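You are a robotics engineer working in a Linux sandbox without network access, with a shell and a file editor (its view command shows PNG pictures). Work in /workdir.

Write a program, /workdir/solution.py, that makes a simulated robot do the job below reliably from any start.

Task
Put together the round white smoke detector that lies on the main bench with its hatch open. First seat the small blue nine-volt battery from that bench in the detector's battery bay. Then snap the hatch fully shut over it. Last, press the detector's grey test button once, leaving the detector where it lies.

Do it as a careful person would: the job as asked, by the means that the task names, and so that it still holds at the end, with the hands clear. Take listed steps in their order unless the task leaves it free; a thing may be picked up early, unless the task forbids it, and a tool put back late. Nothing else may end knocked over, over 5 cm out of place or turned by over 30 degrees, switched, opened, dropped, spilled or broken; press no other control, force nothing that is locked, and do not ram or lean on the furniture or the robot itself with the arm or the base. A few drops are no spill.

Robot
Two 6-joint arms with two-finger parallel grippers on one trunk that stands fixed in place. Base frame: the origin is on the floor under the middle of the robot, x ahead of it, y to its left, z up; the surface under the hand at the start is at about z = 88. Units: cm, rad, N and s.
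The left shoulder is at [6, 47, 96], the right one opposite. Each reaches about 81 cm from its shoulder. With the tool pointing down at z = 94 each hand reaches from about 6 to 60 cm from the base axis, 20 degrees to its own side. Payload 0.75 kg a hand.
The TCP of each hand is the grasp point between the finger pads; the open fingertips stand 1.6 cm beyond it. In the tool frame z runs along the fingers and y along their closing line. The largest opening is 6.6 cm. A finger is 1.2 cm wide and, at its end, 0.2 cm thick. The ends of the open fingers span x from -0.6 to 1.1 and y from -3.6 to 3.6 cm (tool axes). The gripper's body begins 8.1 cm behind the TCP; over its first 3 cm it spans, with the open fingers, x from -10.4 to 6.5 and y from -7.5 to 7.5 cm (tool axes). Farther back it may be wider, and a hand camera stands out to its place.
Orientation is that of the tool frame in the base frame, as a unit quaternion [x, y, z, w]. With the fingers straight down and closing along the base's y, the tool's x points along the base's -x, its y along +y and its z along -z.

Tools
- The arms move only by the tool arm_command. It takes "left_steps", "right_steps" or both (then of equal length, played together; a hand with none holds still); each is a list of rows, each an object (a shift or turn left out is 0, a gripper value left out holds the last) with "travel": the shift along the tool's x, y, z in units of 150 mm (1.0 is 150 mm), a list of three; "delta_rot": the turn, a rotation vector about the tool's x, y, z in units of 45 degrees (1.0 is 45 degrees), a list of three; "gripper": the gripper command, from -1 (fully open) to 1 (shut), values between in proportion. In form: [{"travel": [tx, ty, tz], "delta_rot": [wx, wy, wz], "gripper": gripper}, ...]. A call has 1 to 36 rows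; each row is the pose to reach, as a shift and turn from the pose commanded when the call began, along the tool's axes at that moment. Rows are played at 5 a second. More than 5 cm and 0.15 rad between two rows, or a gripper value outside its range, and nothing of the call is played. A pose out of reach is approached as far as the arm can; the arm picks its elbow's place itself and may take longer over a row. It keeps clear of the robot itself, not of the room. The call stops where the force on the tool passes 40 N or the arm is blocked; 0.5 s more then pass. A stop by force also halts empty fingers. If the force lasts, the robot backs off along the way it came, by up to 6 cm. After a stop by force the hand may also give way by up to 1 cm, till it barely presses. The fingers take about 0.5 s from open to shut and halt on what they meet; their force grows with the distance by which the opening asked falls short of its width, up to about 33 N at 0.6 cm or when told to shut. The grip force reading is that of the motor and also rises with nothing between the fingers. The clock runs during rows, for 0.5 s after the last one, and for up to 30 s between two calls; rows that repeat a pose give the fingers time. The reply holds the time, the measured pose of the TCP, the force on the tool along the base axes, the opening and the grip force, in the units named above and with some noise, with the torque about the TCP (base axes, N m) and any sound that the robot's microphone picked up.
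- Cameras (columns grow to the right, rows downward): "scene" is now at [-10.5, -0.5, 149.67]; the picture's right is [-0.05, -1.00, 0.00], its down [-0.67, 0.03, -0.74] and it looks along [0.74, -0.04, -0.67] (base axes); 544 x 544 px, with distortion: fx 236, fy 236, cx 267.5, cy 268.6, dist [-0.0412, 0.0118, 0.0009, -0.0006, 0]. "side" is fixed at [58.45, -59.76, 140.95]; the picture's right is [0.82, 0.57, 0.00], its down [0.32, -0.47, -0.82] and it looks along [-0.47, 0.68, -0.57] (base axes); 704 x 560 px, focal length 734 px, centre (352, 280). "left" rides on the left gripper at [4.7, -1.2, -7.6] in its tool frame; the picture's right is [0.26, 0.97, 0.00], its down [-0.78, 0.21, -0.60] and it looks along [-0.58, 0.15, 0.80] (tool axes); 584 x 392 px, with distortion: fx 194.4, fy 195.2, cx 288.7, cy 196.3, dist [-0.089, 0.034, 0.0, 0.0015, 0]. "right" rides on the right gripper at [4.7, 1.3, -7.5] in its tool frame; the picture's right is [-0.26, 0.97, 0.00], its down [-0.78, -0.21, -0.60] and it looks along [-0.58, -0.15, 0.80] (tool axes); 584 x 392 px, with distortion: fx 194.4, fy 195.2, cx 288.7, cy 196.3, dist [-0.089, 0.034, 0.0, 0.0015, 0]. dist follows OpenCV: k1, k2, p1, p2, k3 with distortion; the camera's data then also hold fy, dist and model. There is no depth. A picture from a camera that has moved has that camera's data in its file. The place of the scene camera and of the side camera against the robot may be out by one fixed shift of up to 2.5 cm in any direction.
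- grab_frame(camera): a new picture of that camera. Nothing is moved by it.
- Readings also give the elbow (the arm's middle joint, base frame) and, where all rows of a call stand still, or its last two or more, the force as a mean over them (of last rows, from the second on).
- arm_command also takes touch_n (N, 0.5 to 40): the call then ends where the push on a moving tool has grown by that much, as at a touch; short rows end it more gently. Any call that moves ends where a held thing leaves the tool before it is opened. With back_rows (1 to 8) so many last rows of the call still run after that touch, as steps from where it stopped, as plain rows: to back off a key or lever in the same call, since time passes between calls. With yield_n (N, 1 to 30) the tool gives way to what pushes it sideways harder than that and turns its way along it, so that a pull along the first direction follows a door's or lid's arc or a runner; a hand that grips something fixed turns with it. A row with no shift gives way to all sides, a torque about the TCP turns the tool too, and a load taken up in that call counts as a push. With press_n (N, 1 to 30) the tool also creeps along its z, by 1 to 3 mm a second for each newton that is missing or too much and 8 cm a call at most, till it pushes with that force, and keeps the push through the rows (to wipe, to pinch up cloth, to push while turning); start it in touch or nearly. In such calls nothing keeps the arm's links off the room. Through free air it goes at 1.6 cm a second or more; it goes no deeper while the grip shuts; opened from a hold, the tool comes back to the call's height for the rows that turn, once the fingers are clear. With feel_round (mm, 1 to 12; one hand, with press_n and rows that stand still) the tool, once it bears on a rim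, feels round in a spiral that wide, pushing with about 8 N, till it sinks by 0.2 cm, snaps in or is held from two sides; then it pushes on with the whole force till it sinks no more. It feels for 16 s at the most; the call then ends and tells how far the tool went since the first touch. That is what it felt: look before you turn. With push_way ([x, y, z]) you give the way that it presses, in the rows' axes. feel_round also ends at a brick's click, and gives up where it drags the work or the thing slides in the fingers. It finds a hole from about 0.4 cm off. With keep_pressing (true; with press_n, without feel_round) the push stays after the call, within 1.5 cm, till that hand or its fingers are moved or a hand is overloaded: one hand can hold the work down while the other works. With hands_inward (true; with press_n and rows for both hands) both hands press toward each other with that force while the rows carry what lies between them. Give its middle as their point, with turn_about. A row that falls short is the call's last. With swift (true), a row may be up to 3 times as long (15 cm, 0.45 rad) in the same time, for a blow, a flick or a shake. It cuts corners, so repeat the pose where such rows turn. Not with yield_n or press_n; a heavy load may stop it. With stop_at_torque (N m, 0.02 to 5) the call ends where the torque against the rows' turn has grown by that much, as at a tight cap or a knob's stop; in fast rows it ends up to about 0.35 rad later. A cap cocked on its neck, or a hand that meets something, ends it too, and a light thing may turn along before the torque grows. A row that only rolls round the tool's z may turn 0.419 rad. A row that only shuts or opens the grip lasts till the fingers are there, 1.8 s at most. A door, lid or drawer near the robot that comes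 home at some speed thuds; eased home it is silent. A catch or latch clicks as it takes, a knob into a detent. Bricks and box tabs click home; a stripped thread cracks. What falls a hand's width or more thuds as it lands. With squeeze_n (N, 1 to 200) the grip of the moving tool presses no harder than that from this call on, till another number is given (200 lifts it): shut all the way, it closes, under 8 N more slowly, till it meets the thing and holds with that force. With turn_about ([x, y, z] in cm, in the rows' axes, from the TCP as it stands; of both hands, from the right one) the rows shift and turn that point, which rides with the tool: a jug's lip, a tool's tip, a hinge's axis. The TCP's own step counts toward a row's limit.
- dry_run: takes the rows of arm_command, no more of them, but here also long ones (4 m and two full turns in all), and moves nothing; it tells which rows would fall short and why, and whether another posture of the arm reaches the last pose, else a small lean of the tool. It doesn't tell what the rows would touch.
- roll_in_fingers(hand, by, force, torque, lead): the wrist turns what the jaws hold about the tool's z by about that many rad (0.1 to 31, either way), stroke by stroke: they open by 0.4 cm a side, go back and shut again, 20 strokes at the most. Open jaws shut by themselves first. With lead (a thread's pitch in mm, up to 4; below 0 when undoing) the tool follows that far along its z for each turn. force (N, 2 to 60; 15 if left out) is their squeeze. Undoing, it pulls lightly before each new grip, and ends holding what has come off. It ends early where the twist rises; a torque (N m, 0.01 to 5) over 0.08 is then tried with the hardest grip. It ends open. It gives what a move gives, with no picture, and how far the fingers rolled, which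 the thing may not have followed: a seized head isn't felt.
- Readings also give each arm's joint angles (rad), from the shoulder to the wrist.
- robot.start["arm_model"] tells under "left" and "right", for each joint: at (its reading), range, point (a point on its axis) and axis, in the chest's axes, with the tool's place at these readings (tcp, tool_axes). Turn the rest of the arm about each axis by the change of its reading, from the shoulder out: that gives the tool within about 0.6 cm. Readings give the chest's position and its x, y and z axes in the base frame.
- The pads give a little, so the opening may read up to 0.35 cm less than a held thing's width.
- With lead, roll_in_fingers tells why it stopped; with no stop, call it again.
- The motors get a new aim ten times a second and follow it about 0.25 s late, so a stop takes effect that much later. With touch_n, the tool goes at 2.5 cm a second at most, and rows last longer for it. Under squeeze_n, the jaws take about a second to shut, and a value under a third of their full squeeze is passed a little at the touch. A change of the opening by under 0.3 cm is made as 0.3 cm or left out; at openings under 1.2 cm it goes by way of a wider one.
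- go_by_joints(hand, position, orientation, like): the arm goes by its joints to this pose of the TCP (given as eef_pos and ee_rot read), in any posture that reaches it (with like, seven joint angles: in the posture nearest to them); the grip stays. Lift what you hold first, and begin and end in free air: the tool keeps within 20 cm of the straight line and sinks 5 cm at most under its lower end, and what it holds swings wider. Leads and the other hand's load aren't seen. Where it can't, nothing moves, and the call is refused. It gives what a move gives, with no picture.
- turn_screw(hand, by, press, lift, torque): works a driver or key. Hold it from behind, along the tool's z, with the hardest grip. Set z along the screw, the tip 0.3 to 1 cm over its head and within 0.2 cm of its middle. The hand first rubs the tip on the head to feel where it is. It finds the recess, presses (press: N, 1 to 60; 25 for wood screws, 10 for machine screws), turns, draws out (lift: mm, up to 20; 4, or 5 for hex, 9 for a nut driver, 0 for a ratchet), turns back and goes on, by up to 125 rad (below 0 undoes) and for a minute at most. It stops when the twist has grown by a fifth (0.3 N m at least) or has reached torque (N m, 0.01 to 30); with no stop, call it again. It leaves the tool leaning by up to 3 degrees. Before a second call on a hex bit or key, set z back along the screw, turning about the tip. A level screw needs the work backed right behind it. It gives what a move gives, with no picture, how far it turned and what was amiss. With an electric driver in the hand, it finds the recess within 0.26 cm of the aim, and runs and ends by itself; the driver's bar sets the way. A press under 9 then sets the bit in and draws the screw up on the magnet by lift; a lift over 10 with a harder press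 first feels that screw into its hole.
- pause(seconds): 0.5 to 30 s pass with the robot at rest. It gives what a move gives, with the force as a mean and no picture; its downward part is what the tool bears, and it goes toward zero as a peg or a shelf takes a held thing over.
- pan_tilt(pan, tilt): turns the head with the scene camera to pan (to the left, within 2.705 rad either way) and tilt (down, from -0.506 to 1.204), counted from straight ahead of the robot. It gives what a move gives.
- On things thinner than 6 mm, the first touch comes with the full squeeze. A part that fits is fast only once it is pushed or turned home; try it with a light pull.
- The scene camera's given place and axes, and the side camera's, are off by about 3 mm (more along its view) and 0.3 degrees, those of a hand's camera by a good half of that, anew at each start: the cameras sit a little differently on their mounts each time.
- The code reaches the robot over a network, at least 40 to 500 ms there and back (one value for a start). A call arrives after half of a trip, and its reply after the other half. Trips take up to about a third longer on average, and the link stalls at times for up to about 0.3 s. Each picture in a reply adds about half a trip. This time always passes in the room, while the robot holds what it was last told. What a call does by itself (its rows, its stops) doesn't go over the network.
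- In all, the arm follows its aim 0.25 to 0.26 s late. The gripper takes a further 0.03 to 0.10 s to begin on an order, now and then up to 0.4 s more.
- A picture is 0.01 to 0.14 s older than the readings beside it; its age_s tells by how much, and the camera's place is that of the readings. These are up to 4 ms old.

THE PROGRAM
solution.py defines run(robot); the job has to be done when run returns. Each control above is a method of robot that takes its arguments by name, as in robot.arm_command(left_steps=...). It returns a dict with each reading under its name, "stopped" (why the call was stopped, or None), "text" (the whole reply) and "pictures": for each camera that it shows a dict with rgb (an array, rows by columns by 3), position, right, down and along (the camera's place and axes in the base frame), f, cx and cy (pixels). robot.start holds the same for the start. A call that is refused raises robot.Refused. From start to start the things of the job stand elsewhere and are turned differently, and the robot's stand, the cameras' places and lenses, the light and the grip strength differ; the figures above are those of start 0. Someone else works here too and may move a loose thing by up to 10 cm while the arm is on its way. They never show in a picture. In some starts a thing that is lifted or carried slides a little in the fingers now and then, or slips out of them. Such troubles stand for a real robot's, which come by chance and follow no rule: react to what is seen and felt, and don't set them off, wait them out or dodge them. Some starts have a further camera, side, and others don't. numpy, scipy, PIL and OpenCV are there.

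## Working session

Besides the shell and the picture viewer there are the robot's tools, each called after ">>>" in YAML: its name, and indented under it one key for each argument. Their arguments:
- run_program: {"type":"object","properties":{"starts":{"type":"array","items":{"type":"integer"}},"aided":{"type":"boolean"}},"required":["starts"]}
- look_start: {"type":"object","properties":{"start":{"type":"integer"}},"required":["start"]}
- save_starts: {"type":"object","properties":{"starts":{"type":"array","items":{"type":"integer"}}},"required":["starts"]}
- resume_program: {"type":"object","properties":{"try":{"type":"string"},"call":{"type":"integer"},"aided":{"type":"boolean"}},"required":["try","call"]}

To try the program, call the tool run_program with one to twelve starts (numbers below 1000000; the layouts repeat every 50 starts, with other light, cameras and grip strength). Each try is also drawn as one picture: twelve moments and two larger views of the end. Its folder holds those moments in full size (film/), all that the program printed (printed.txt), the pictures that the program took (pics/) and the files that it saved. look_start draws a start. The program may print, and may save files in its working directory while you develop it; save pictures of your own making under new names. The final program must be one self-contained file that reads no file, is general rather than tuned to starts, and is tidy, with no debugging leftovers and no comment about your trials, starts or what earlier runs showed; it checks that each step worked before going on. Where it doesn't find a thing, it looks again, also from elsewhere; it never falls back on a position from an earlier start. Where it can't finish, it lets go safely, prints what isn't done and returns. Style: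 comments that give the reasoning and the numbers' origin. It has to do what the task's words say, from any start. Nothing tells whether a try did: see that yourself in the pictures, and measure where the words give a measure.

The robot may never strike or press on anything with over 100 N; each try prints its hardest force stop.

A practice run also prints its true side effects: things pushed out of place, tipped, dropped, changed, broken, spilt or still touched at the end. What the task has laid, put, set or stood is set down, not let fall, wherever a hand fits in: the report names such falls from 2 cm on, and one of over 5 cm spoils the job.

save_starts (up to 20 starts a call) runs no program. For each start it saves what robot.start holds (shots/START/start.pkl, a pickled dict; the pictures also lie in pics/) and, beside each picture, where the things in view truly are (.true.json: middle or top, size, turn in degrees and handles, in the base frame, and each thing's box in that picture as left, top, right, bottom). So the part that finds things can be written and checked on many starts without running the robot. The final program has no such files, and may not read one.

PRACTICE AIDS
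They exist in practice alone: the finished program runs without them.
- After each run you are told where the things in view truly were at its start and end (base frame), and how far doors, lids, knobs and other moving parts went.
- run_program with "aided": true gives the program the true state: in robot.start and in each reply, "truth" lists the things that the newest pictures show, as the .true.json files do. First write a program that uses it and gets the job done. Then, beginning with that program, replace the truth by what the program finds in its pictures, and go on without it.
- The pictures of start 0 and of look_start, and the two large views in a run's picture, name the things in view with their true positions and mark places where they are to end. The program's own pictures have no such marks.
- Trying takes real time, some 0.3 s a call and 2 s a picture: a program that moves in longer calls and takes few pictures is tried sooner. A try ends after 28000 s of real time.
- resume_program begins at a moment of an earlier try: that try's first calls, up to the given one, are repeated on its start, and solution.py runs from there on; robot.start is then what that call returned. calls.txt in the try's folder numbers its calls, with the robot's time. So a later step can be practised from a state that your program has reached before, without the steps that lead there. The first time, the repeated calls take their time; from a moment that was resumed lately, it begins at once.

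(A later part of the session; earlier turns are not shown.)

>>> run_program:
  starts: [1,5,7,10,15,16,26,30]
  aided: true

```text
start 1: the program ran to its end; ended at 215 s after 139 calls; force stops 0; side effects: none; picture: runs/014_start1/film.png
truly, at the start (base frame, cm): nine-volt battery middle [40.6, -30.7, 88.8], turned 88.0 degrees; detector battery bay top [43.0, -0.1, 89.2], turned -90.0 degrees; battery hatch middle [46.1, 0.0, 94.8], turned to 105.0 degrees (shut 0.0, open 105.0); detector test button middle [48.0, 1.0, 92.2], slid to -0.0 (shut 0.0, open 0.4); battery contact springs middle [43.0, -2.5, 90.2], slid to -0.0 (shut 0.0, open 0.5); smoke detector middle [45.0, 0.0, 89.8], turned -90.0 degrees
truly, at the end (base frame, cm): nine-volt battery middle [44.9, 3.2, 90.0], turned -89.0 degrees; detector battery bay top [45.1, 3.0, 89.2], turned -89.0 degrees; battery hatch middle [44.1, 3.1, 91.6], turned to -0.0 degrees (shut 0.0, open 105.0); detector test button middle [50.1, 4.2, 92.2], slid to -0.0 (shut 0.0, open 0.4); smoke detector middle [47.1, 3.2, 89.8], turned -89.0 degrees; freshly filled sample board middle [40.0, -68.0, 88.9], turned -93.0 degrees; battery contact springs middle [45.1, 0.5, 90.2], slid to 0.08 (shut 0.0, open 0.5)
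truly, parts that move: battery hatch turns from 0 (shut) to 105 (open) degrees: 105 at the start, -0 to 105 on the way, -0 at the end; detector test button slides from 0 (shut) to 4 (open) mm: -0 at the start, -0 to 4 on the way, -0 at the end; battery contact springs slides from 0 (shut) to 5 (open) mm: -0 at the start, -0 to 0.8 on the way, 0.8 at the end; glue gun switch turns from -25 (shut) to 25 (open) degrees: -25 at the start, -25 to -25 on the way, -25 at the end; middle runner screw slides from 0 (shut) to 14 (open) mm: 0 at the start, 0 to 0 on the way, 0 at the end
                                                                                                                                                                                                                                                                                                                                                                                                                                                                                                                                                                                                                                                                                                                                                                                                                                                                                                                                                                                                                                                                                                                                                                                                                                                                                                                                                                                                                                                                                                                                                                                                                                                                                                                                                                                                                                                                                       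                                                                                                                                                                                                                                                                                                                                                                                                                                                                                                       
Trying again: the battery is not in sight.
Trying again: the battery would not go into the bay.
   #129 {'heard': 'click'}
   #135 {'heard': 'click'}
END calls 139 pictures 52 clock [214.8] cpu 13

start 5: the program ran to its end; ended at 178 s after 115 calls; force stops 0; side effects: none; picture: runs/014_start5/film.png
truly, at the start (base frame, cm): nine-volt battery middle [44.6, -1.1, 88.8], turned 18.0 degrees; detector battery bay top [38.0, 9.9, 89.2], turned -90.0 degrees; battery hatch middle [41.1, 10.0, 94.8], turned to 105.0 degrees (shut 0.0, open 105.0); detector test button middle [43.0, 11.0, 92.2], slid to -0.0 (shut 0.0, open 0.4); battery contact springs middle [38.0, 7.5, 90.2], slid to -0.0 (shut 0.0, open 0.5); smoke detector middle [40.0, 10.0, 89.8], turned -90.0 degrees; marked drawer front middle [64.0, 12.0, 90.1], turned -90.0 degrees; filled trim board middle [60.0, -20.0, 88.9], turned -88.0 degrees
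truly, at the end (base frame, cm): nine-volt battery middle [38.9, 9.2, 90.0], turned -90.0 degrees; detector battery bay top [38.7, 9.1, 89.2], turned -90.0 degrees; battery hatch middle [37.8, 9.2, 91.6], turned to -0.0 degrees (shut 0.0, open 105.0); detector test button middle [43.7, 10.2, 92.2], slid to -0.0 (shut 0.0, open 0.4); freshly filled sample board middle [35.0, -58.0, 88.9], turned -93.0 degrees; smoke detector middle [40.7, 9.2, 89.8], turned -90.0 degrees; mitred return piece middle [57.0, -40.0, 88.9], turned -90.0 degrees; mitred return piece middle [57.0, -47.5, 88.9], turned -85.0 degrees; filled trim board middle [60.0, -20.0, 88.9], turned -88.0 degrees
truly, parts that move: battery hatch turns from 0 (shut) to 105 (open) degrees: 105 at the start, -0 to 105 on the way, -0 at the end; detector test button slides from 0 (shut) to 4 (open) mm: -0 at the start, -0 to 4 on the way, -0 at the end; battery contact springs slides from 0 (shut) to 5 (open) mm: -0 at the start, -0 to 1.7 on the way, 0.8 at the end; glue gun trigger slides from 0 (shut) to 9 (open) mm: -0 at the start, -0 to -0 on the way, -0 at the end; glue gun switch turns from -25 (shut) to 25 (open) degrees: -25 at the start, -25 to -25 on the way, -25 at the end
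                                                                                                                                                                                                                                                                                                                                                                                                                                                                                                                                                                                                                                                                                                                                                                                                                                                                                                                                                                                                                                                                                                                                                                                                                                                                                                                                                                                                                                                                                                                                                                                                                                                                                                                                                                                                                                                                                                                                                                                                                                                                                                                                                                                                                                                                                                                                                                                                                                                   
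Trying again: the battery is not in sight.
   #106 {'heard': 'click'}
   #112 {'heard': 'click'}
END calls 115 pictures 41 clock [178.3] cpu 12

start 7: the program ran to its end; ended at 159 s after 90 calls; force stops 0; side effects: none; picture: runs/014_start7/film.png
truly, at the start (base frame, cm): nine-volt battery middle [46.9, -12.6, 88.8], turned 93.0 degrees; detector battery bay top [43.0, 4.9, 89.2], turned -90.0 degrees; battery hatch middle [46.1, 5.0, 94.8], turned to 105.0 degrees (shut 0.0, open 105.0); detector test button middle [48.0, 6.0, 92.2], slid to -0.0 (shut 0.0, open 0.4); battery contact springs middle [43.0, 2.5, 90.2], slid to -0.0 (shut 0.0, open 0.5); smoke detector middle [45.0, 5.0, 89.8], turned -90.0 degrees; filled trim board middle [65.0, -25.0, 88.9], turned -88.0 degrees
truly, at the end (base frame, cm): nine-volt battery middle [43.8, 4.5, 90.0], turned -90.0 degrees; detector battery bay top [43.7, 4.3, 89.2], turned -90.0 degrees; battery hatch middle [42.7, 4.4, 91.6], turned to -0.0 degrees (shut 0.0, open 105.0); detector test button middle [48.7, 5.4, 92.2], slid to -0.0 (shut 0.0, open 0.4); freshly filled sample board middle [40.0, -63.0, 88.9], turned -93.0 degrees; smoke detector middle [45.7, 4.4, 89.8], turned -90.0 degrees; battery contact springs middle [43.6, 1.8, 90.2], slid to 0.08 (shut 0.0, open 0.5); mitred return piece middle [62.0, -45.0, 88.9], turned -90.0 degrees
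truly, parts that move: battery hatch turns from 0 (shut) to 105 (open) degrees: 105 at the start, -0 to 105 on the way, -0 at the end; detector test button slides from 0 (shut) to 4 (open) mm: -0 at the start, -0 to 4 on the way, -0 at the end; battery contact springs slides from 0 (shut) to 5 (open) mm: -0 at the start, -0 to 1.6 on the way, 0.8 at the end; glue gun trigger slides from 0 (shut) to 9 (open) mm: -0 at the start, -0 to -0 on the way, -0 at the end; glue gun switch turns from -25 (shut) to 25 (open) degrees: -25 at the start, -25 to -25 on the way, -25 at the end
                                                                                                                                                                                                                                                                                                                                                                                                                                                                                                                                                                                                                                                                                                                                                                                                                                                                                                                                                                                                                                                                                                                                                                                                                                                                                                                                                                                                                                                                                                                                                                                                                                                                                                                                                                                                                                                                                       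                                                                                                                                                                                                                                                                                                                                                                                                                                                                                                                                                                                                          
   #81 {'heard': 'click'}
   #87 {'heard': 'click'}
END calls 90 pictures 33 clock [159.0] cpu 10

start 10: the program ran to its end; ended at 286 s after 174 calls; force stops 2, the hardest at 40 N; side effects: none; picture: runs/014_start10/film.png
truly, at the start (base frame, cm): nine-volt battery middle [38.6, -11.6, 88.8], turned -110.0 degrees; detector battery bay top [38.0, -0.1, 89.2], turned -90.0 degrees; battery hatch middle [41.1, 0.0, 94.8], turned to 105.0 degrees (shut 0.0, open 105.0); detector test button middle [43.0, 1.0, 92.2], slid to -0.0 (shut 0.0, open 0.4); battery contact springs middle [38.0, -2.5, 90.2], slid to -0.0 (shut 0.0, open 0.5); smoke detector middle [40.0, 0.0, 89.8], turned -90.0 degrees; marked drawer front middle [64.0, 2.0, 90.1], turned -90.0 degrees; filled trim board middle [60.0, -30.0, 88.9], turned -88.0 degrees
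truly, at the end (base frame, cm): nine-volt battery middle [39.9, 2.9, 90.0], turned -91.0 degrees; detector battery bay top [39.9, 2.8, 89.2], turned -91.0 degrees; battery hatch middle [38.9, 2.9, 91.6], turned to -0.0 degrees (shut 0.0, open 105.0); detector test button middle [44.9, 3.8, 92.2], slid to -0.0 (shut 0.0, open 0.4); battery contact springs middle [39.8, 0.3, 90.2], slid to 0.08 (shut 0.0, open 0.5); smoke detector middle [41.9, 2.8, 89.8], turned -91.0 degrees; marked drawer front middle [64.0, 2.0, 90.1], turned -90.0 degrees; filled trim board middle [60.0, -30.0, 88.9], turned -88.0 degrees; freshly glued block middle [31.0, 74.0, 90.5], turned -88.0 degrees
truly, parts that move: battery hatch turns from 0 (shut) to 105 (open) degrees: 105 at the start, -0 to 105 on the way, -0 at the end; detector test button slides from 0 (shut) to 4 (open) mm: -0 at the start, -0 to -0 on the way, -0 at the end; battery contact springs slides from 0 (shut) to 5 (open) mm: -0 at the start, -0 to 0.8 on the way, 0.8 at the end; right runner screw slides from 0 (shut) to 14 (open) mm: 14 at the start, 14 to 14 on the way, 14 at the end; middle runner screw slides from 0 (shut) to 14 (open) mm: 0 at the start, 0 to 0 on the way, 0 at the end; glue gun trigger slides from 0 (shut) to 9 (open) mm: -0 at the start, -0 to -0 on the way, -0 at the end; glue gun switch turns from -25 (shut) to 25 (open) degrees: -25 at the start, -25 to -25 on the way, -25 at the end
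                                                                                                                                                                                                                                                                                                                                                                                                                                                                                                                                                                                                                                                                                                                                                                                                                                                                                                                                                                                                                                                                                                                                                                                                                                                                                                                                                                                                                                                                                                                                                                                                                                                                                               
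Trying again: the battery is not in sight.
Trying again: the battery is not in sight.
Trying again: the battery is not in sight.
Trying again: the battery is not in sight.
Trying again: the battery is not in sight.
   #151 {'heard': 'click'}
   #163 {'stopped': 'stopped in row 23 (right hand): the force on the tool passed its limit at 40 N (the readi
   #164 {'stops so far': '1, the hardest at 40 N'}
   #165 {'stops so far': '1, the hardest at 40 N'}
   #167 {'stops so far': '1, the hardest at 40 N'}
   #168 {'stops so far': '1, the hardest at 40 N'}
   #170 {'stops so far': '1, the hardest at 40 N'}
   #171 {'stopped': 'stopped in row 21 (right hand): the force on the tool passed its limit at 40 N (the readi
   #172 {'stops so far': '2, the hardest at 40 N'}
   #173 {'stops so far': '2, the hardest at 40 N'}
END calls 174 pictures 68 clock [285.9] cpu 19

start 15: the program ran to its end; ended at 324 s after 193 calls; force stops 0; side effects: none; picture: runs/014_start15/film.png
truly, at the start (base frame, cm): nine-volt battery middle [29.8, -12.6, 88.8], turned -53.0 degrees; detector battery bay top [38.0, -0.1, 89.2], turned -90.0 degrees; battery hatch middle [41.1, 0.0, 94.8], turned to 105.0 degrees (shut 0.0, open 105.0); detector test button middle [43.0, 1.0, 92.2], slid to -0.0 (shut 0.0, open 0.4); battery contact springs middle [38.0, -2.5, 90.2], slid to -0.0 (shut 0.0, open 0.5); smoke detector middle [40.0, 0.0, 89.8], turned -90.0 degrees; filled trim board middle [60.0, -30.0, 88.9], turned -88.0 degrees; marked drawer front middle [64.0, 2.0, 90.1], turned -90.0 degrees
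truly, at the end (base frame, cm): nine-volt battery middle [30.1, 8.7, 88.8], turned -90.0 degrees; detector battery bay top [41.4, 0.4, 89.2], turned -91.0 degrees; battery hatch middle [44.5, 0.4, 94.8], turned to 105.0 degrees (shut 0.0, open 105.0); detector test button middle [46.4, 1.4, 92.2], slid to -0.0 (shut 0.0, open 0.4); battery contact springs middle [41.3, -2.1, 90.2], slid to -0.0 (shut 0.0, open 0.5); smoke detector middle [43.4, 0.4, 89.8], turned -91.0 degrees; marked drawer front middle [64.0, 2.0, 90.1], turned -90.0 degrees; freshly filled sample board middle [35.0, -68.0, 88.9], turned -93.0 degrees; filled trim board middle [60.0, -30.0, 88.9], turned -88.0 degrees; mitred return piece middle [57.0, -50.0, 88.9], turned -90.0 degrees
truly, parts that move: battery hatch turns from 0 (shut) to 105 (open) degrees: 105 at the start, 105 to 105 on the way, 105 at the end; detector test button slides from 0 (shut) to 4 (open) mm: -0 at the start, -0 to -0 on the way, -0 at the end; battery contact springs slides from 0 (shut) to 5 (open) mm: -0 at the start, -0 to -0 on the way, -0 at the end; glue gun trigger slides from 0 (shut) to 9 (open) mm: -0 at the start, -0 to -0 on the way, -0 at the end; glue gun switch turns from -25 (shut) to 25 (open) degrees: -25 at the start, -25 to -25 on the way, -25 at the end; right runner screw slides from 0 (shut) to 14 (open) mm: 14 at the start, 14 to 14 on the way, 14 at the end
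                                                                                                                                                                                                                                                                                                                                                                                                                                                                                                                                                                                                                                                                                                                                                                                                                                                                                                                                                                                                                                                                                                                                                                                                                                                                                                                                                                                                                                                                                                                                                                                                                                                                                                                                                                                                                                                            
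   #19 {'stopped': 'stopped in row 5 (right hand): the held thing left the tool; the commanded pose is now the
Trying again: the battery has slipped from the fingers.
Trying again: the battery would not go into the bay.
Trying again: the battery would not go into the bay.
Trying again: the battery is not where it was.
Trying again: the battery is not in sight.
Trying again: the battery is not in sight.
Trying again: the battery is not in sight.
Trying again: the battery is not in sight.
Trying again: the battery is not in sight.
Trying again: the battery is not in sight.
Trying again: the battery is not in sight.
Trying again: the battery is not in sight.
END calls 193 pictures 80 clock [323.8] cpu 25

start 16: the program ran to its end; ended at 124 s after 64 calls; force stops 2, the hardest at 41 N; side effects: none; picture: runs/014_start16/film.png
truly, at the start (base frame, cm): nine-volt battery middle [32.5, -5.7, 88.8], turned -174.0 degrees; detector battery bay top [43.0, 4.9, 89.2], turned -90.0 degrees; battery hatch middle [46.1, 5.0, 94.8], turned to 105.0 degrees (shut 0.0, open 105.0); detector test button middle [48.0, 6.0, 92.2], slid to -0.0 (shut 0.0, open 0.4); battery contact springs middle [43.0, 2.5, 90.2], slid to -0.0 (shut 0.0, open 0.5); smoke detector middle [45.0, 5.0, 89.8], turned -90.0 degrees; marked drawer front middle [69.0, 7.0, 90.1], turned -90.0 degrees
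truly, at the end (base frame, cm): nine-volt battery middle [44.4, 3.2, 90.0], turned -89.0 degrees; detector battery bay top [44.4, 3.1, 89.2], turned -89.0 degrees; battery hatch middle [43.5, 3.1, 91.6], turned to -0.0 degrees (shut 0.0, open 105.0); detector test button middle [49.4, 4.3, 92.2], slid to -0.0 (shut 0.0, open 0.4); battery contact springs middle [44.5, 0.5, 90.2], slid to 0.08 (shut 0.0, open 0.5); smoke detector middle [46.4, 3.2, 89.8], turned -89.0 degrees; marked drawer front middle [69.0, 7.0, 90.1], turned -90.0 degrees; filled trim board middle [65.0, -25.0, 88.9], turned -88.0 degrees; freshly filled sample board middle [40.0, -63.0, 88.9], turned -93.0 degrees; mitred return piece middle [62.0, -45.0, 88.9], turned -90.0 degrees
truly, parts that move: battery hatch turns from 0 (shut) to 105 (open) degrees: 105 at the start, -0 to 105 on the way, -0 at the end; detector test button slides from 0 (shut) to 4 (open) mm: -0 at the start, -0 to -0 on the way, -0 at the end; battery contact springs slides from 0 (shut) to 5 (open) mm: -0 at the start, -0 to 1.3 on the way, 0.8 at the end; glue gun switch turns from -25 (shut) to 25 (open) degrees: -25 at the start, -25 to -25 on the way, -25 at the end
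                                                                                                                                                                                                                                                                                                                                                                                                                                                                                                                                                                                                                                                                                                                                                                                                                                                                                                                                                                                                                                                                                                                                                                                                                                                                                                                                                                                                                                                                                                                                                                                                                                                                                                                                                                                                                                                                                                                                
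   #49 {'heard': 'click'}
   #53 {'stopped': 'stopped in row 20 (left hand): the force on the tool passed its limit at 40 N (the reading
   #54 {'stops so far': '1, the hardest at 40 N'}
   #55 {'stops so far': '1, the hardest at 40 N'}
   #57 {'stops so far': '1, the hardest at 40 N'}
   #58 {'stops so far': '1, the hardest at 40 N'}
   #60 {'stops so far': '1, the hardest at 40 N'}
   #61 {'stopped': 'stopped in row 22 (left hand): the force on the tool passed its limit at 41 N (the reading
   #62 {'stops so far': '2, the hardest at 41 N'}
   #63 {'stops so far': '2, the hardest at 41 N'}
END calls 64 pictures 23 clock [123.6] cpu 8

start 26: the program ran to its end; ended at 159 s after 86 calls; force stops 0; side effects: none; picture: runs/014_start26/film.png
truly, at the start (base frame, cm): nine-volt battery middle [49.5, -7.0, 88.8], turned -28.0 degrees; detector battery bay top [43.0, 9.9, 89.2], turned -90.0 degrees; battery hatch middle [46.1, 10.0, 94.8], turned to 105.0 degrees (shut 0.0, open 105.0); detector test button middle [48.0, 11.0, 92.2], slid to -0.0 (shut 0.0, open 0.4); battery contact springs middle [43.0, 7.5, 90.2], slid to -0.0 (shut 0.0, open 0.5); smoke detector middle [45.0, 10.0, 89.8], turned -90.0 degrees; filled trim board middle [65.0, -20.0, 88.9], turned -88.0 degrees
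truly, at the end (base frame, cm): nine-volt battery middle [42.9, 10.0, 90.0], turned -90.0 degrees; detector battery bay top [43.0, 9.8, 89.2], turned -90.0 degrees; battery hatch middle [42.0, 9.9, 91.6], turned to -0.0 degrees (shut 0.0, open 105.0); detector test button middle [48.0, 10.9, 92.2], slid to -0.0 (shut 0.0, open 0.4); freshly filled sample board middle [40.0, -58.0, 88.9], turned -93.0 degrees; smoke detector middle [45.0, 9.9, 89.8], turned -90.0 degrees; battery contact springs middle [43.0, 7.3, 90.2], slid to 0.08 (shut 0.0, open 0.5); mitred return piece middle [62.0, -40.0, 88.9], turned -90.0 degrees; mitred return piece middle [62.0, -47.5, 88.9], turned -85.0 degrees
truly, parts that move: battery hatch turns from 0 (shut) to 105 (open) degrees: 105 at the start, -0 to 105 on the way, -0 at the end; detector test button slides from 0 (shut) to 4 (open) mm: -0 at the start, -0 to 4 on the way, -0 at the end; battery contact springs slides from 0 (shut) to 5 (open) mm: -0 at the start, -0 to 2 on the way, 0.8 at the end; glue gun trigger slides from 0 (shut) to 9 (open) mm: -0 at the start, -0 to -0 on the way, -0 at the end; glue gun switch turns from -25 (shut) to 25 (open) degrees: -25 at the start, -25 to -25 on the way, -25 at the end
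                                                                                                                                                                                                                                                                                                                                                                                                                                                                                                                                                                                                                                                                                                                                                                                                                                                                                                                                                                                                                                                                                                                                                                                                                                                                                                                                                                                                                                                                                                                                                                                                                                                                                                                                                                                                                                                                                                                                                                                                                                                                                                                                                                                                                                                                                                                                                                                                                                                                                                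 
   #77 {'heard': 'click'}
   #83 {'heard': 'click'}
END calls 86 pictures 32 clock [158.4] cpu 11

start 30: the program ran to its end; ended at 1412 s after 705 calls; force stops 0; side effects: cell on the floor; cell was dropped, not set down; picture: runs/014_start30/film.png
truly, at the start (base frame, cm): nine-volt battery middle [51.3, -10.6, 88.8], turned -26.0 degrees; detector battery bay top [43.0, -0.1, 89.2], turned -90.0 degrees; battery hatch middle [46.1, 0.0, 94.8], turned to 105.0 degrees (shut 0.0, open 105.0); detector test button middle [48.0, 1.0, 92.2], slid to -0.0 (shut 0.0, open 0.4); battery contact springs middle [43.0, -2.5, 90.2], slid to -0.0 (shut 0.0, open 0.5); smoke detector middle [45.0, 0.0, 89.8], turned -90.0 degrees; filled trim board middle [65.0, -30.0, 88.9], turned -88.0 degrees
truly, at the end (base frame, cm): nine-volt battery middle [28.1, 10.3, 0.8], turned 119.0 degrees; detector battery bay top [45.8, -0.1, 89.2], turned -92.0 degrees; battery hatch middle [48.8, -0.1, 94.8], turned to 105.0 degrees (shut 0.0, open 105.0); detector test button middle [50.8, 0.9, 92.2], slid to -0.0 (shut 0.0, open 0.4); middle runner screw middle [69.0, 40.0, 91.0], slid to 0.0 (shut 0.0, open 1.4); dark pine sample middle [52.5, 69.0, 89.0], turned -87.0 degrees; freshly glued block middle [42.0, 74.0, 90.5], turned -90.0 degrees; freshly glued block middle [36.0, 74.0, 90.5], turned -88.0 degrees; pale pine sample middle [60.0, 68.0, 89.0], turned -90.0 degrees; battery contact springs middle [45.7, -2.5, 90.2], slid to -0.0 (shut 0.0, open 0.5); freshly filled sample board middle [40.0, -68.0, 88.9], turned -93.0 degrees
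truly, parts that move: battery hatch turns from 0 (shut) to 105 (open) degrees: 105 at the start, 105 to 105 on the way, 105 at the end; detector test button slides from 0 (shut) to 4 (open) mm: -0 at the start, -0 to -0 on the way, -0 at the end; battery contact springs slides from 0 (shut) to 5 (open) mm: -0 at the start, -0 to -0 on the way, -0 at the end; glue gun trigger slides from 0 (shut) to 9 (open) mm: -0 at the start, -0 to -0 on the way, -0 at the end; glue gun switch turns from -25 (shut) to 25 (open) degrees: -25 at the start, -25 to -25 on the way, -25 at the end; right runner screw slides from 0 (shut) to 14 (open) mm: 14 at the start, 14 to 14 on the way, 14 at the end; middle runner screw slides from 0 (shut) to 14 (open) mm: 0 at the start, 0 to 0 on the way, 0 at the end; left runner screw slides from 0 (shut) to 14 (open) mm: 0 at the start, 0 to 0 on the way, 0 at the end
                                                                                                                                                                                                                                                                                                                                                                                                                                                                                                                                                                                                                                                                                                                                                                                                                                                                                                                                                                                                                                                                                                                                                                                                                                                                                                                                                                                                                                                                                                                                                    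                                                                                                                                                                                                                                                                                                                                                         
Trying again: the battery would not go into the bay.
Trying again: the battery would not go into the bay.
Trying again: the battery would not go into the bay.
Trying again: the battery would not go into the bay.
Trying again: the battery would not go into the bay.
Trying again: the battery would not go into the bay.
Trying again: the battery would not go into the bay.
   #331 {'heard': 'thud'}
Trying again: no battery was found.
Trying again: no battery was found.
Trying again: no battery was found.
Trying again: no battery was found.
Trying again: no battery was found.
Trying again: no battery was found.
END calls 705 pictures 303 clock [1411.8] cpu 93
```

```bash
cd /workdir; ls; ls src dev runs; wc -l src/*.py; cat src/10_geometry.py src/20_vision.py
```

```text
dev
pics
runs
shots
solution.py
src
start0
dev:
TT.pkl
a.png
b.png
ba.py
base0.py
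build.sh
c.png
crops.py
geo.py
kin.py
lag.py
lib.py
logger.py
sheet.py
show.py
summ.py
t10.py
t11.py
t12.py
t8.py
v1.py
v2.py
v3.py
v4.py
v5.py
v6.py
v7.py
w1.py
w2.py
w3.py
w4.py
w5.py
wrap.py

runs:
003_start14
004_start1
005_start2
005_start3
005_start7
006_start2
006_start7
007_start14
008_start14
009_start14
010_start14
011_start14
012_start14
013_start0
013_start14
014_start1
014_start10
014_start15
014_start16
014_start26
014_start30
014_start5
014_start7

src:
10_geometry.py
20_vision.py
25_shapes.py
27_search.py
30_arm.py
40_job.py
  117 src/10_geometry.py
  142 src/20_vision.py
  125 src/25_shapes.py
  151 src/27_search.py
  241 src/30_arm.py
  492 src/40_job.py
 1268 total
import contextlib
import copy
import functools
import itertools

import cv2
import numpy as np
from scipy.spatial import ConvexHull
from scipy.spatial.transform import Rotation as Rot

inv = np.linalg.inv
norm = np.linalg.norm
UP = np.array([0.0, 0.0, 1.0])


class Trouble(Exception):
    """A step did not work out; the text says what was seen or felt."""


# ---------------------------------------------------------------------------
# Poses are 4 x 4 matrices, in cm.
# ---------------------------------------------------------------------------

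def pose(position=(0, 0, 0), rotvec=(0, 0, 0)):
    T = np.eye(4)
    T[:3, :3] = Rot.from_rotvec(rotvec).as_matrix()
    T[:3, 3] = position
    return T


def flat(x, y, z, yaw=0.0):
    """A level pose."""
    return pose((x, y, z), (0, 0, yaw))


def shifted(T, by):
    return pose(by) @ T


def apply(T, points):
    return np.asarray(points, float) @ T[:3, :3].T + T[:3, 3]


def rotvec_of(T):
    return Rot.from_matrix(T[:3, :3]).as_rotvec()


def yaw_of(T):
    return np.arctan2(T[1, 0], T[0, 0])


def lean_of(T):
    """Degrees between a pose's z and the vertical."""
    return np.degrees(np.arccos(np.clip(T[2, 2], -1, 1)))


def levelled(T, z):
    return flat(T[0, 3], T[1, 3], z, yaw_of(T))


def unit(v):
    return v / np.maximum(norm(v, axis=-1, keepdims=True), 1e-9)


def wrapped(angle):
    return (angle + np.pi) % (2 * np.pi) - np.pi


def circle(x, y, z, radius, count=24):
    angles = np.linspace(0, 2 * np.pi, count + 1)
    return np.column_stack([x + radius * np.cos(angles), y + radius * np.sin(angles), np.full(count + 1, z)])


def box(xs, ys, zs):
    return np.array([(x, y, z) for x in xs for y in ys for z in zs], float)


def rounded(xs, ys, zs, radius):
    """The corners of a box with rounded edges."""
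    core = box(*[(low + radius, high - radius) for low, high in (xs, ys, zs)])
    return (core[:, None] + radius * unit(box(*[(-1, 0, 1)] * 3))).reshape(-1, 3)


class Solid:
    """A convex body."""

    def __init__(self, corners, planes=None):
        self.corners = corners
        self.planes = np.unique(ConvexHull(corners).equations.round(6), axis=0) if planes is None else planes

    def moved(self, T):
        return Solid(apply(T, self.corners), self.planes @ inv(T))

    def distance(self, points):
        """How far points lie outside it, at the least."""
        return (points @ self.planes[:, :3].T + self.planes[:, 3]).max(-1)

    def outline(self, eye):
        """Its closed silhouette, anticlockwise as seen from eye."""
        rays = self.corners - eye
        along = unit(rays.mean(0))
        across = unit(np.cross(along, (0.6, 0.8, 0.01)))
        seen = rays @ np.column_stack([across, np.cross(across, along)]) / (rays @ along)[:, None]
        order = ConvexHull(seen).vertices
        return self.corners[np.r_[order, order[0]]]

    def hides(self, points, eye):
        """Which points lie behind it, by more than the 0.25 cm that its own edges may."""
        rays = points - eye
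        rate = rays @ self.planes[:, :3].T
        cut = -(self.planes @ np.r_[eye, 1]) / np.where(np.abs(rate) < 1e-9, 1e-9, rate)
        enter, leave = np.where(rate < 0, cut, 0).max(1), np.where(rate < 0, 1, cut).min(1)
        return enter < np.minimum(leave, 1 - 0.25 / norm(rays, axis=1))


def hidden(points, eye, solids):
    return np.any([np.zeros(len(points), bool)] + [solid.hides(points, eye) for solid in solids], axis=0)


# ---------------------------------------------------------------------------
# Seeing: the edges of a shape are laid over a picture and pulled onto the
# picture's edges. As the shape's size is known, that also gives its distance.
# ---------------------------------------------------------------------------

# Kinds of edge, as weights on four measures taken across it in log brightness: grey step,
# its size, step towards blue, and ridge. They are scaled so that a clear edge scores 1.
# 'Inside' is the left of an edge's direction, as the camera sees it.
DARK_INSIDE = (-12, 0, 0, 0)
BLACK_INSIDE = (-3, 0, 0, 0)
BLUE_INSIDE = (-2, 0, 5, 0)
WHITE_INSIDE = (0, 0, 20, 0)
ANY_EDGE = (0, 12, 0, 0)
DARK_LINE = (0, 0, 0, -16)
BRIGHT_LINE = (0, 0, 0, 12)


def edges(path, kind, width=0.0, step=0.3):
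    """Samples along a line of points: rows of place, direction, kind and line width."""
    path, rows = np.asarray(path, float), []
    for a, b in zip(path, path[1:]):
        count = round(norm(b - a) / step)
        rows += [np.r_[a + (b - a) * (i + 0.5) / count, unit(b - a), kind, width] for i in range(count)]
    return np.reshape(rows, (-1, 11))


def camera_pose(picture):
    axes = np.column_stack([picture['right'], picture['down'], picture['along']])
    return pose(picture['position'], Rot.from_matrix(axes).as_rotvec())


class View:
    """A picture taken from the pose T, with the solids known to stand in its way."""

    def __init__(self, picture, T, solids=()):
        self.T, self.eye, self.solids = T, T[:3, 3], list(solids)
        self.focal = np.array([picture['f'], picture.get('fy', picture['f'])])
        self.centre = np.array([picture['cx'], picture['cy']])
        self.dist = np.array(picture.get('dist', np.zeros(5)), float)
        self.size = np.array(picture['rgb'].shape[1::-1])
        # In log brightness, a shadow or a colour cast leaves the steps as they are.
        light = np.log(cv2.GaussianBlur(picture['rgb'].astype(np.float32), (0, 0), 0.6) + 20)
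        self.layers = np.dstack([light.mean(2), light[..., 2] - light[..., 0]])

    def behind(self, solids, T):
        """The same view, with these solids at the pose T in its way as well."""
        view = copy.copy(self)
        view.solids = self.solids + [solid.moved(T) for solid in solids]
        return view

    def pixels(self, points):
        local = (points - self.eye) @ self.T[:3, :3]
        x, y = np.moveaxis(np.clip(local[..., :2] / np.maximum(local[..., 2:], 0.1), -3, 3), -1, 0)
        k1, k2, p1, p2, k3 = self.dist
        r = x * x + y * y
        radial = 1 + r * (k1 + r * (k2 + r * k3))
        bent = np.stack([x * radial + 2 * p1 * x * y + p2 * (r + 2 * x * x),
                         y * radial + 2 * p2 * x * y + p1 * (r + 2 * y * y)], -1)
        return bent * self.focal + self.centre

    def on_plane(self, pixels, z):
        """Where the rays through these pixels meet the level z."""
        bent = ((pixels - self.centre) / self.focal).reshape(-1, 1, 2)
        rays = np.insert(cv2.undistortPoints(bent, np.eye(3), self.dist)[:, 0], 2, 1, axis=1) @ self.T[:3, :3].T
        return self.eye + rays * ((z - self.eye[2]) / np.minimum(rays[:, 2], -1e-3))[:, None]

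    def shows(self, points):
        pixels = self.pixels(points)
        inside = ((pixels > 4) & (pixels < self.size - 5)).all(-1)
        return inside & ~hidden(points, self.eye, self.solids)

    def colours(self, pixels):
        """Greyness and blueness at a two-dimensional array of pixels."""
        return cv2.remap(self.layers, pixels.astype(np.float32), None, cv2.INTER_LINEAR,
                         borderMode=cv2.BORDER_REPLICATE)

    def match(self, T, marks, reach):
        """For each mark: its normal in the picture, where its edge is, and how clear that is."""
        points, ways = apply(T, marks[:, :3]), marks[:, 3:6] @ T[:3, :3].T
        at = self.pixels(points)
        along = unit(self.pixels(points + 0.02 * ways) - at)
        normal = along[:, ::-1] * (1, -1)
        half = np.maximum(marks[:, 10] * self.focal[0] / norm(points - self.eye, axis=1), 1.3)
        offsets = np.arange(-reach - 0.5, reach + 0.6, 0.5)

        def profile(side):
            line = at[:, None] + normal[:, None] * (offsets + side * half[:, None])[..., None]
            return np.mean([self.colours(line + k * along[:, None]) for k in (-1, 0, 1)], axis=0)

        outside, middle, inside = profile(-1), profile(0), profile(1)
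        step, ridge = inside - outside, middle - (inside + outside) / 2
        measures = np.stack([step[..., 0], np.abs(step[..., 0]), step[..., 1], ridge[..., 0]], -1)
        response = np.einsum('nsk,nk->ns', measures, marks[:, 6:10])
        before, here, after = response[:, :-2], response[:, 1:-1], response[:, 2:]
        peak = (here > before) & (here >= after)
        # An edge farther off has to be much stronger than a near one to count.
        strength = np.maximum(here, 0) * peak
        best = np.argmax(np.log1p(strength) * (1 - 0.6 * (offsets[1:-1] / reach) ** 2), axis=1)
        pick = np.arange(len(marks)), best
        bend = np.minimum((before - 2 * here + after)[pick], -1e-6)
        offset = offsets[best + 1] + 0.25 * np.clip((before - after)[pick] / bend, -1, 1)
        return normal, at + normal * offset[:, None], np.tanh(strength[pick])

    def visible(self, shape, T):
        marks = shape(apply(inv(T), self.eye))
        return marks[self.shows(apply(T, marks[:, :3]))]

    def score(self, shape, T, reach=1.0, own=()):
        """The share of a shape's visible edges that the picture bears out."""
        marks = self.visible(shape, T)
        marks = marks[~hidden(marks[:, :3], apply(inv(T), self.eye), own)]
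        return self.match(T, marks, reach)[2].sum() / max(len(marks), 30) if len(marks) else 0.0

    def fit(self, shape, T, spread, reaches, expected=None):
        """Pull a shape from the pose T onto the picture, looking so many pixels far in turn.

        spread says how far the pose may be from the expected one: in cm along, and in
        degrees about, that pose's own axes.
        """
        expected = T if expected is None else expected
        stiffness = 1 / np.r_[spread[:3], np.radians(spread[3:])] ** 2
        nudges = [pose(d[:3], d[3:]) for d in 1e-4 * np.eye(6)]
        for reach in reaches:
            marks = self.visible(shape, T)
            if len(marks) < 12:
                break
            normal, found, clear = self.match(T, marks, reach)

            def misses(T):
                return ((self.pixels(apply(T, marks[:, :3])) - found) * normal).sum(1)

            J = np.column_stack([(misses(T @ nudge) - misses(T)) / 1e-4 for nudge in nudges])
            for tolerance in np.array([1.0, 0.5, 0.3, 0.3]) * reach:
                miss, off = misses(T), inv(expected) @ T
                # Neighbouring marks err together, so each counts as good to 1 px at best.
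                weight = clear ** 2 / (1 + (miss / tolerance) ** 2) ** 2 / max(1.0, reach / 3) ** 2
                step = -np.linalg.solve(J.T * weight @ J + np.diag(stiffness),
                                        J.T * weight @ miss + stiffness * np.r_[off[:3, 3], rotvec_of(off)])
                T = T @ pose(step[:3], step[3:])
        return T
```

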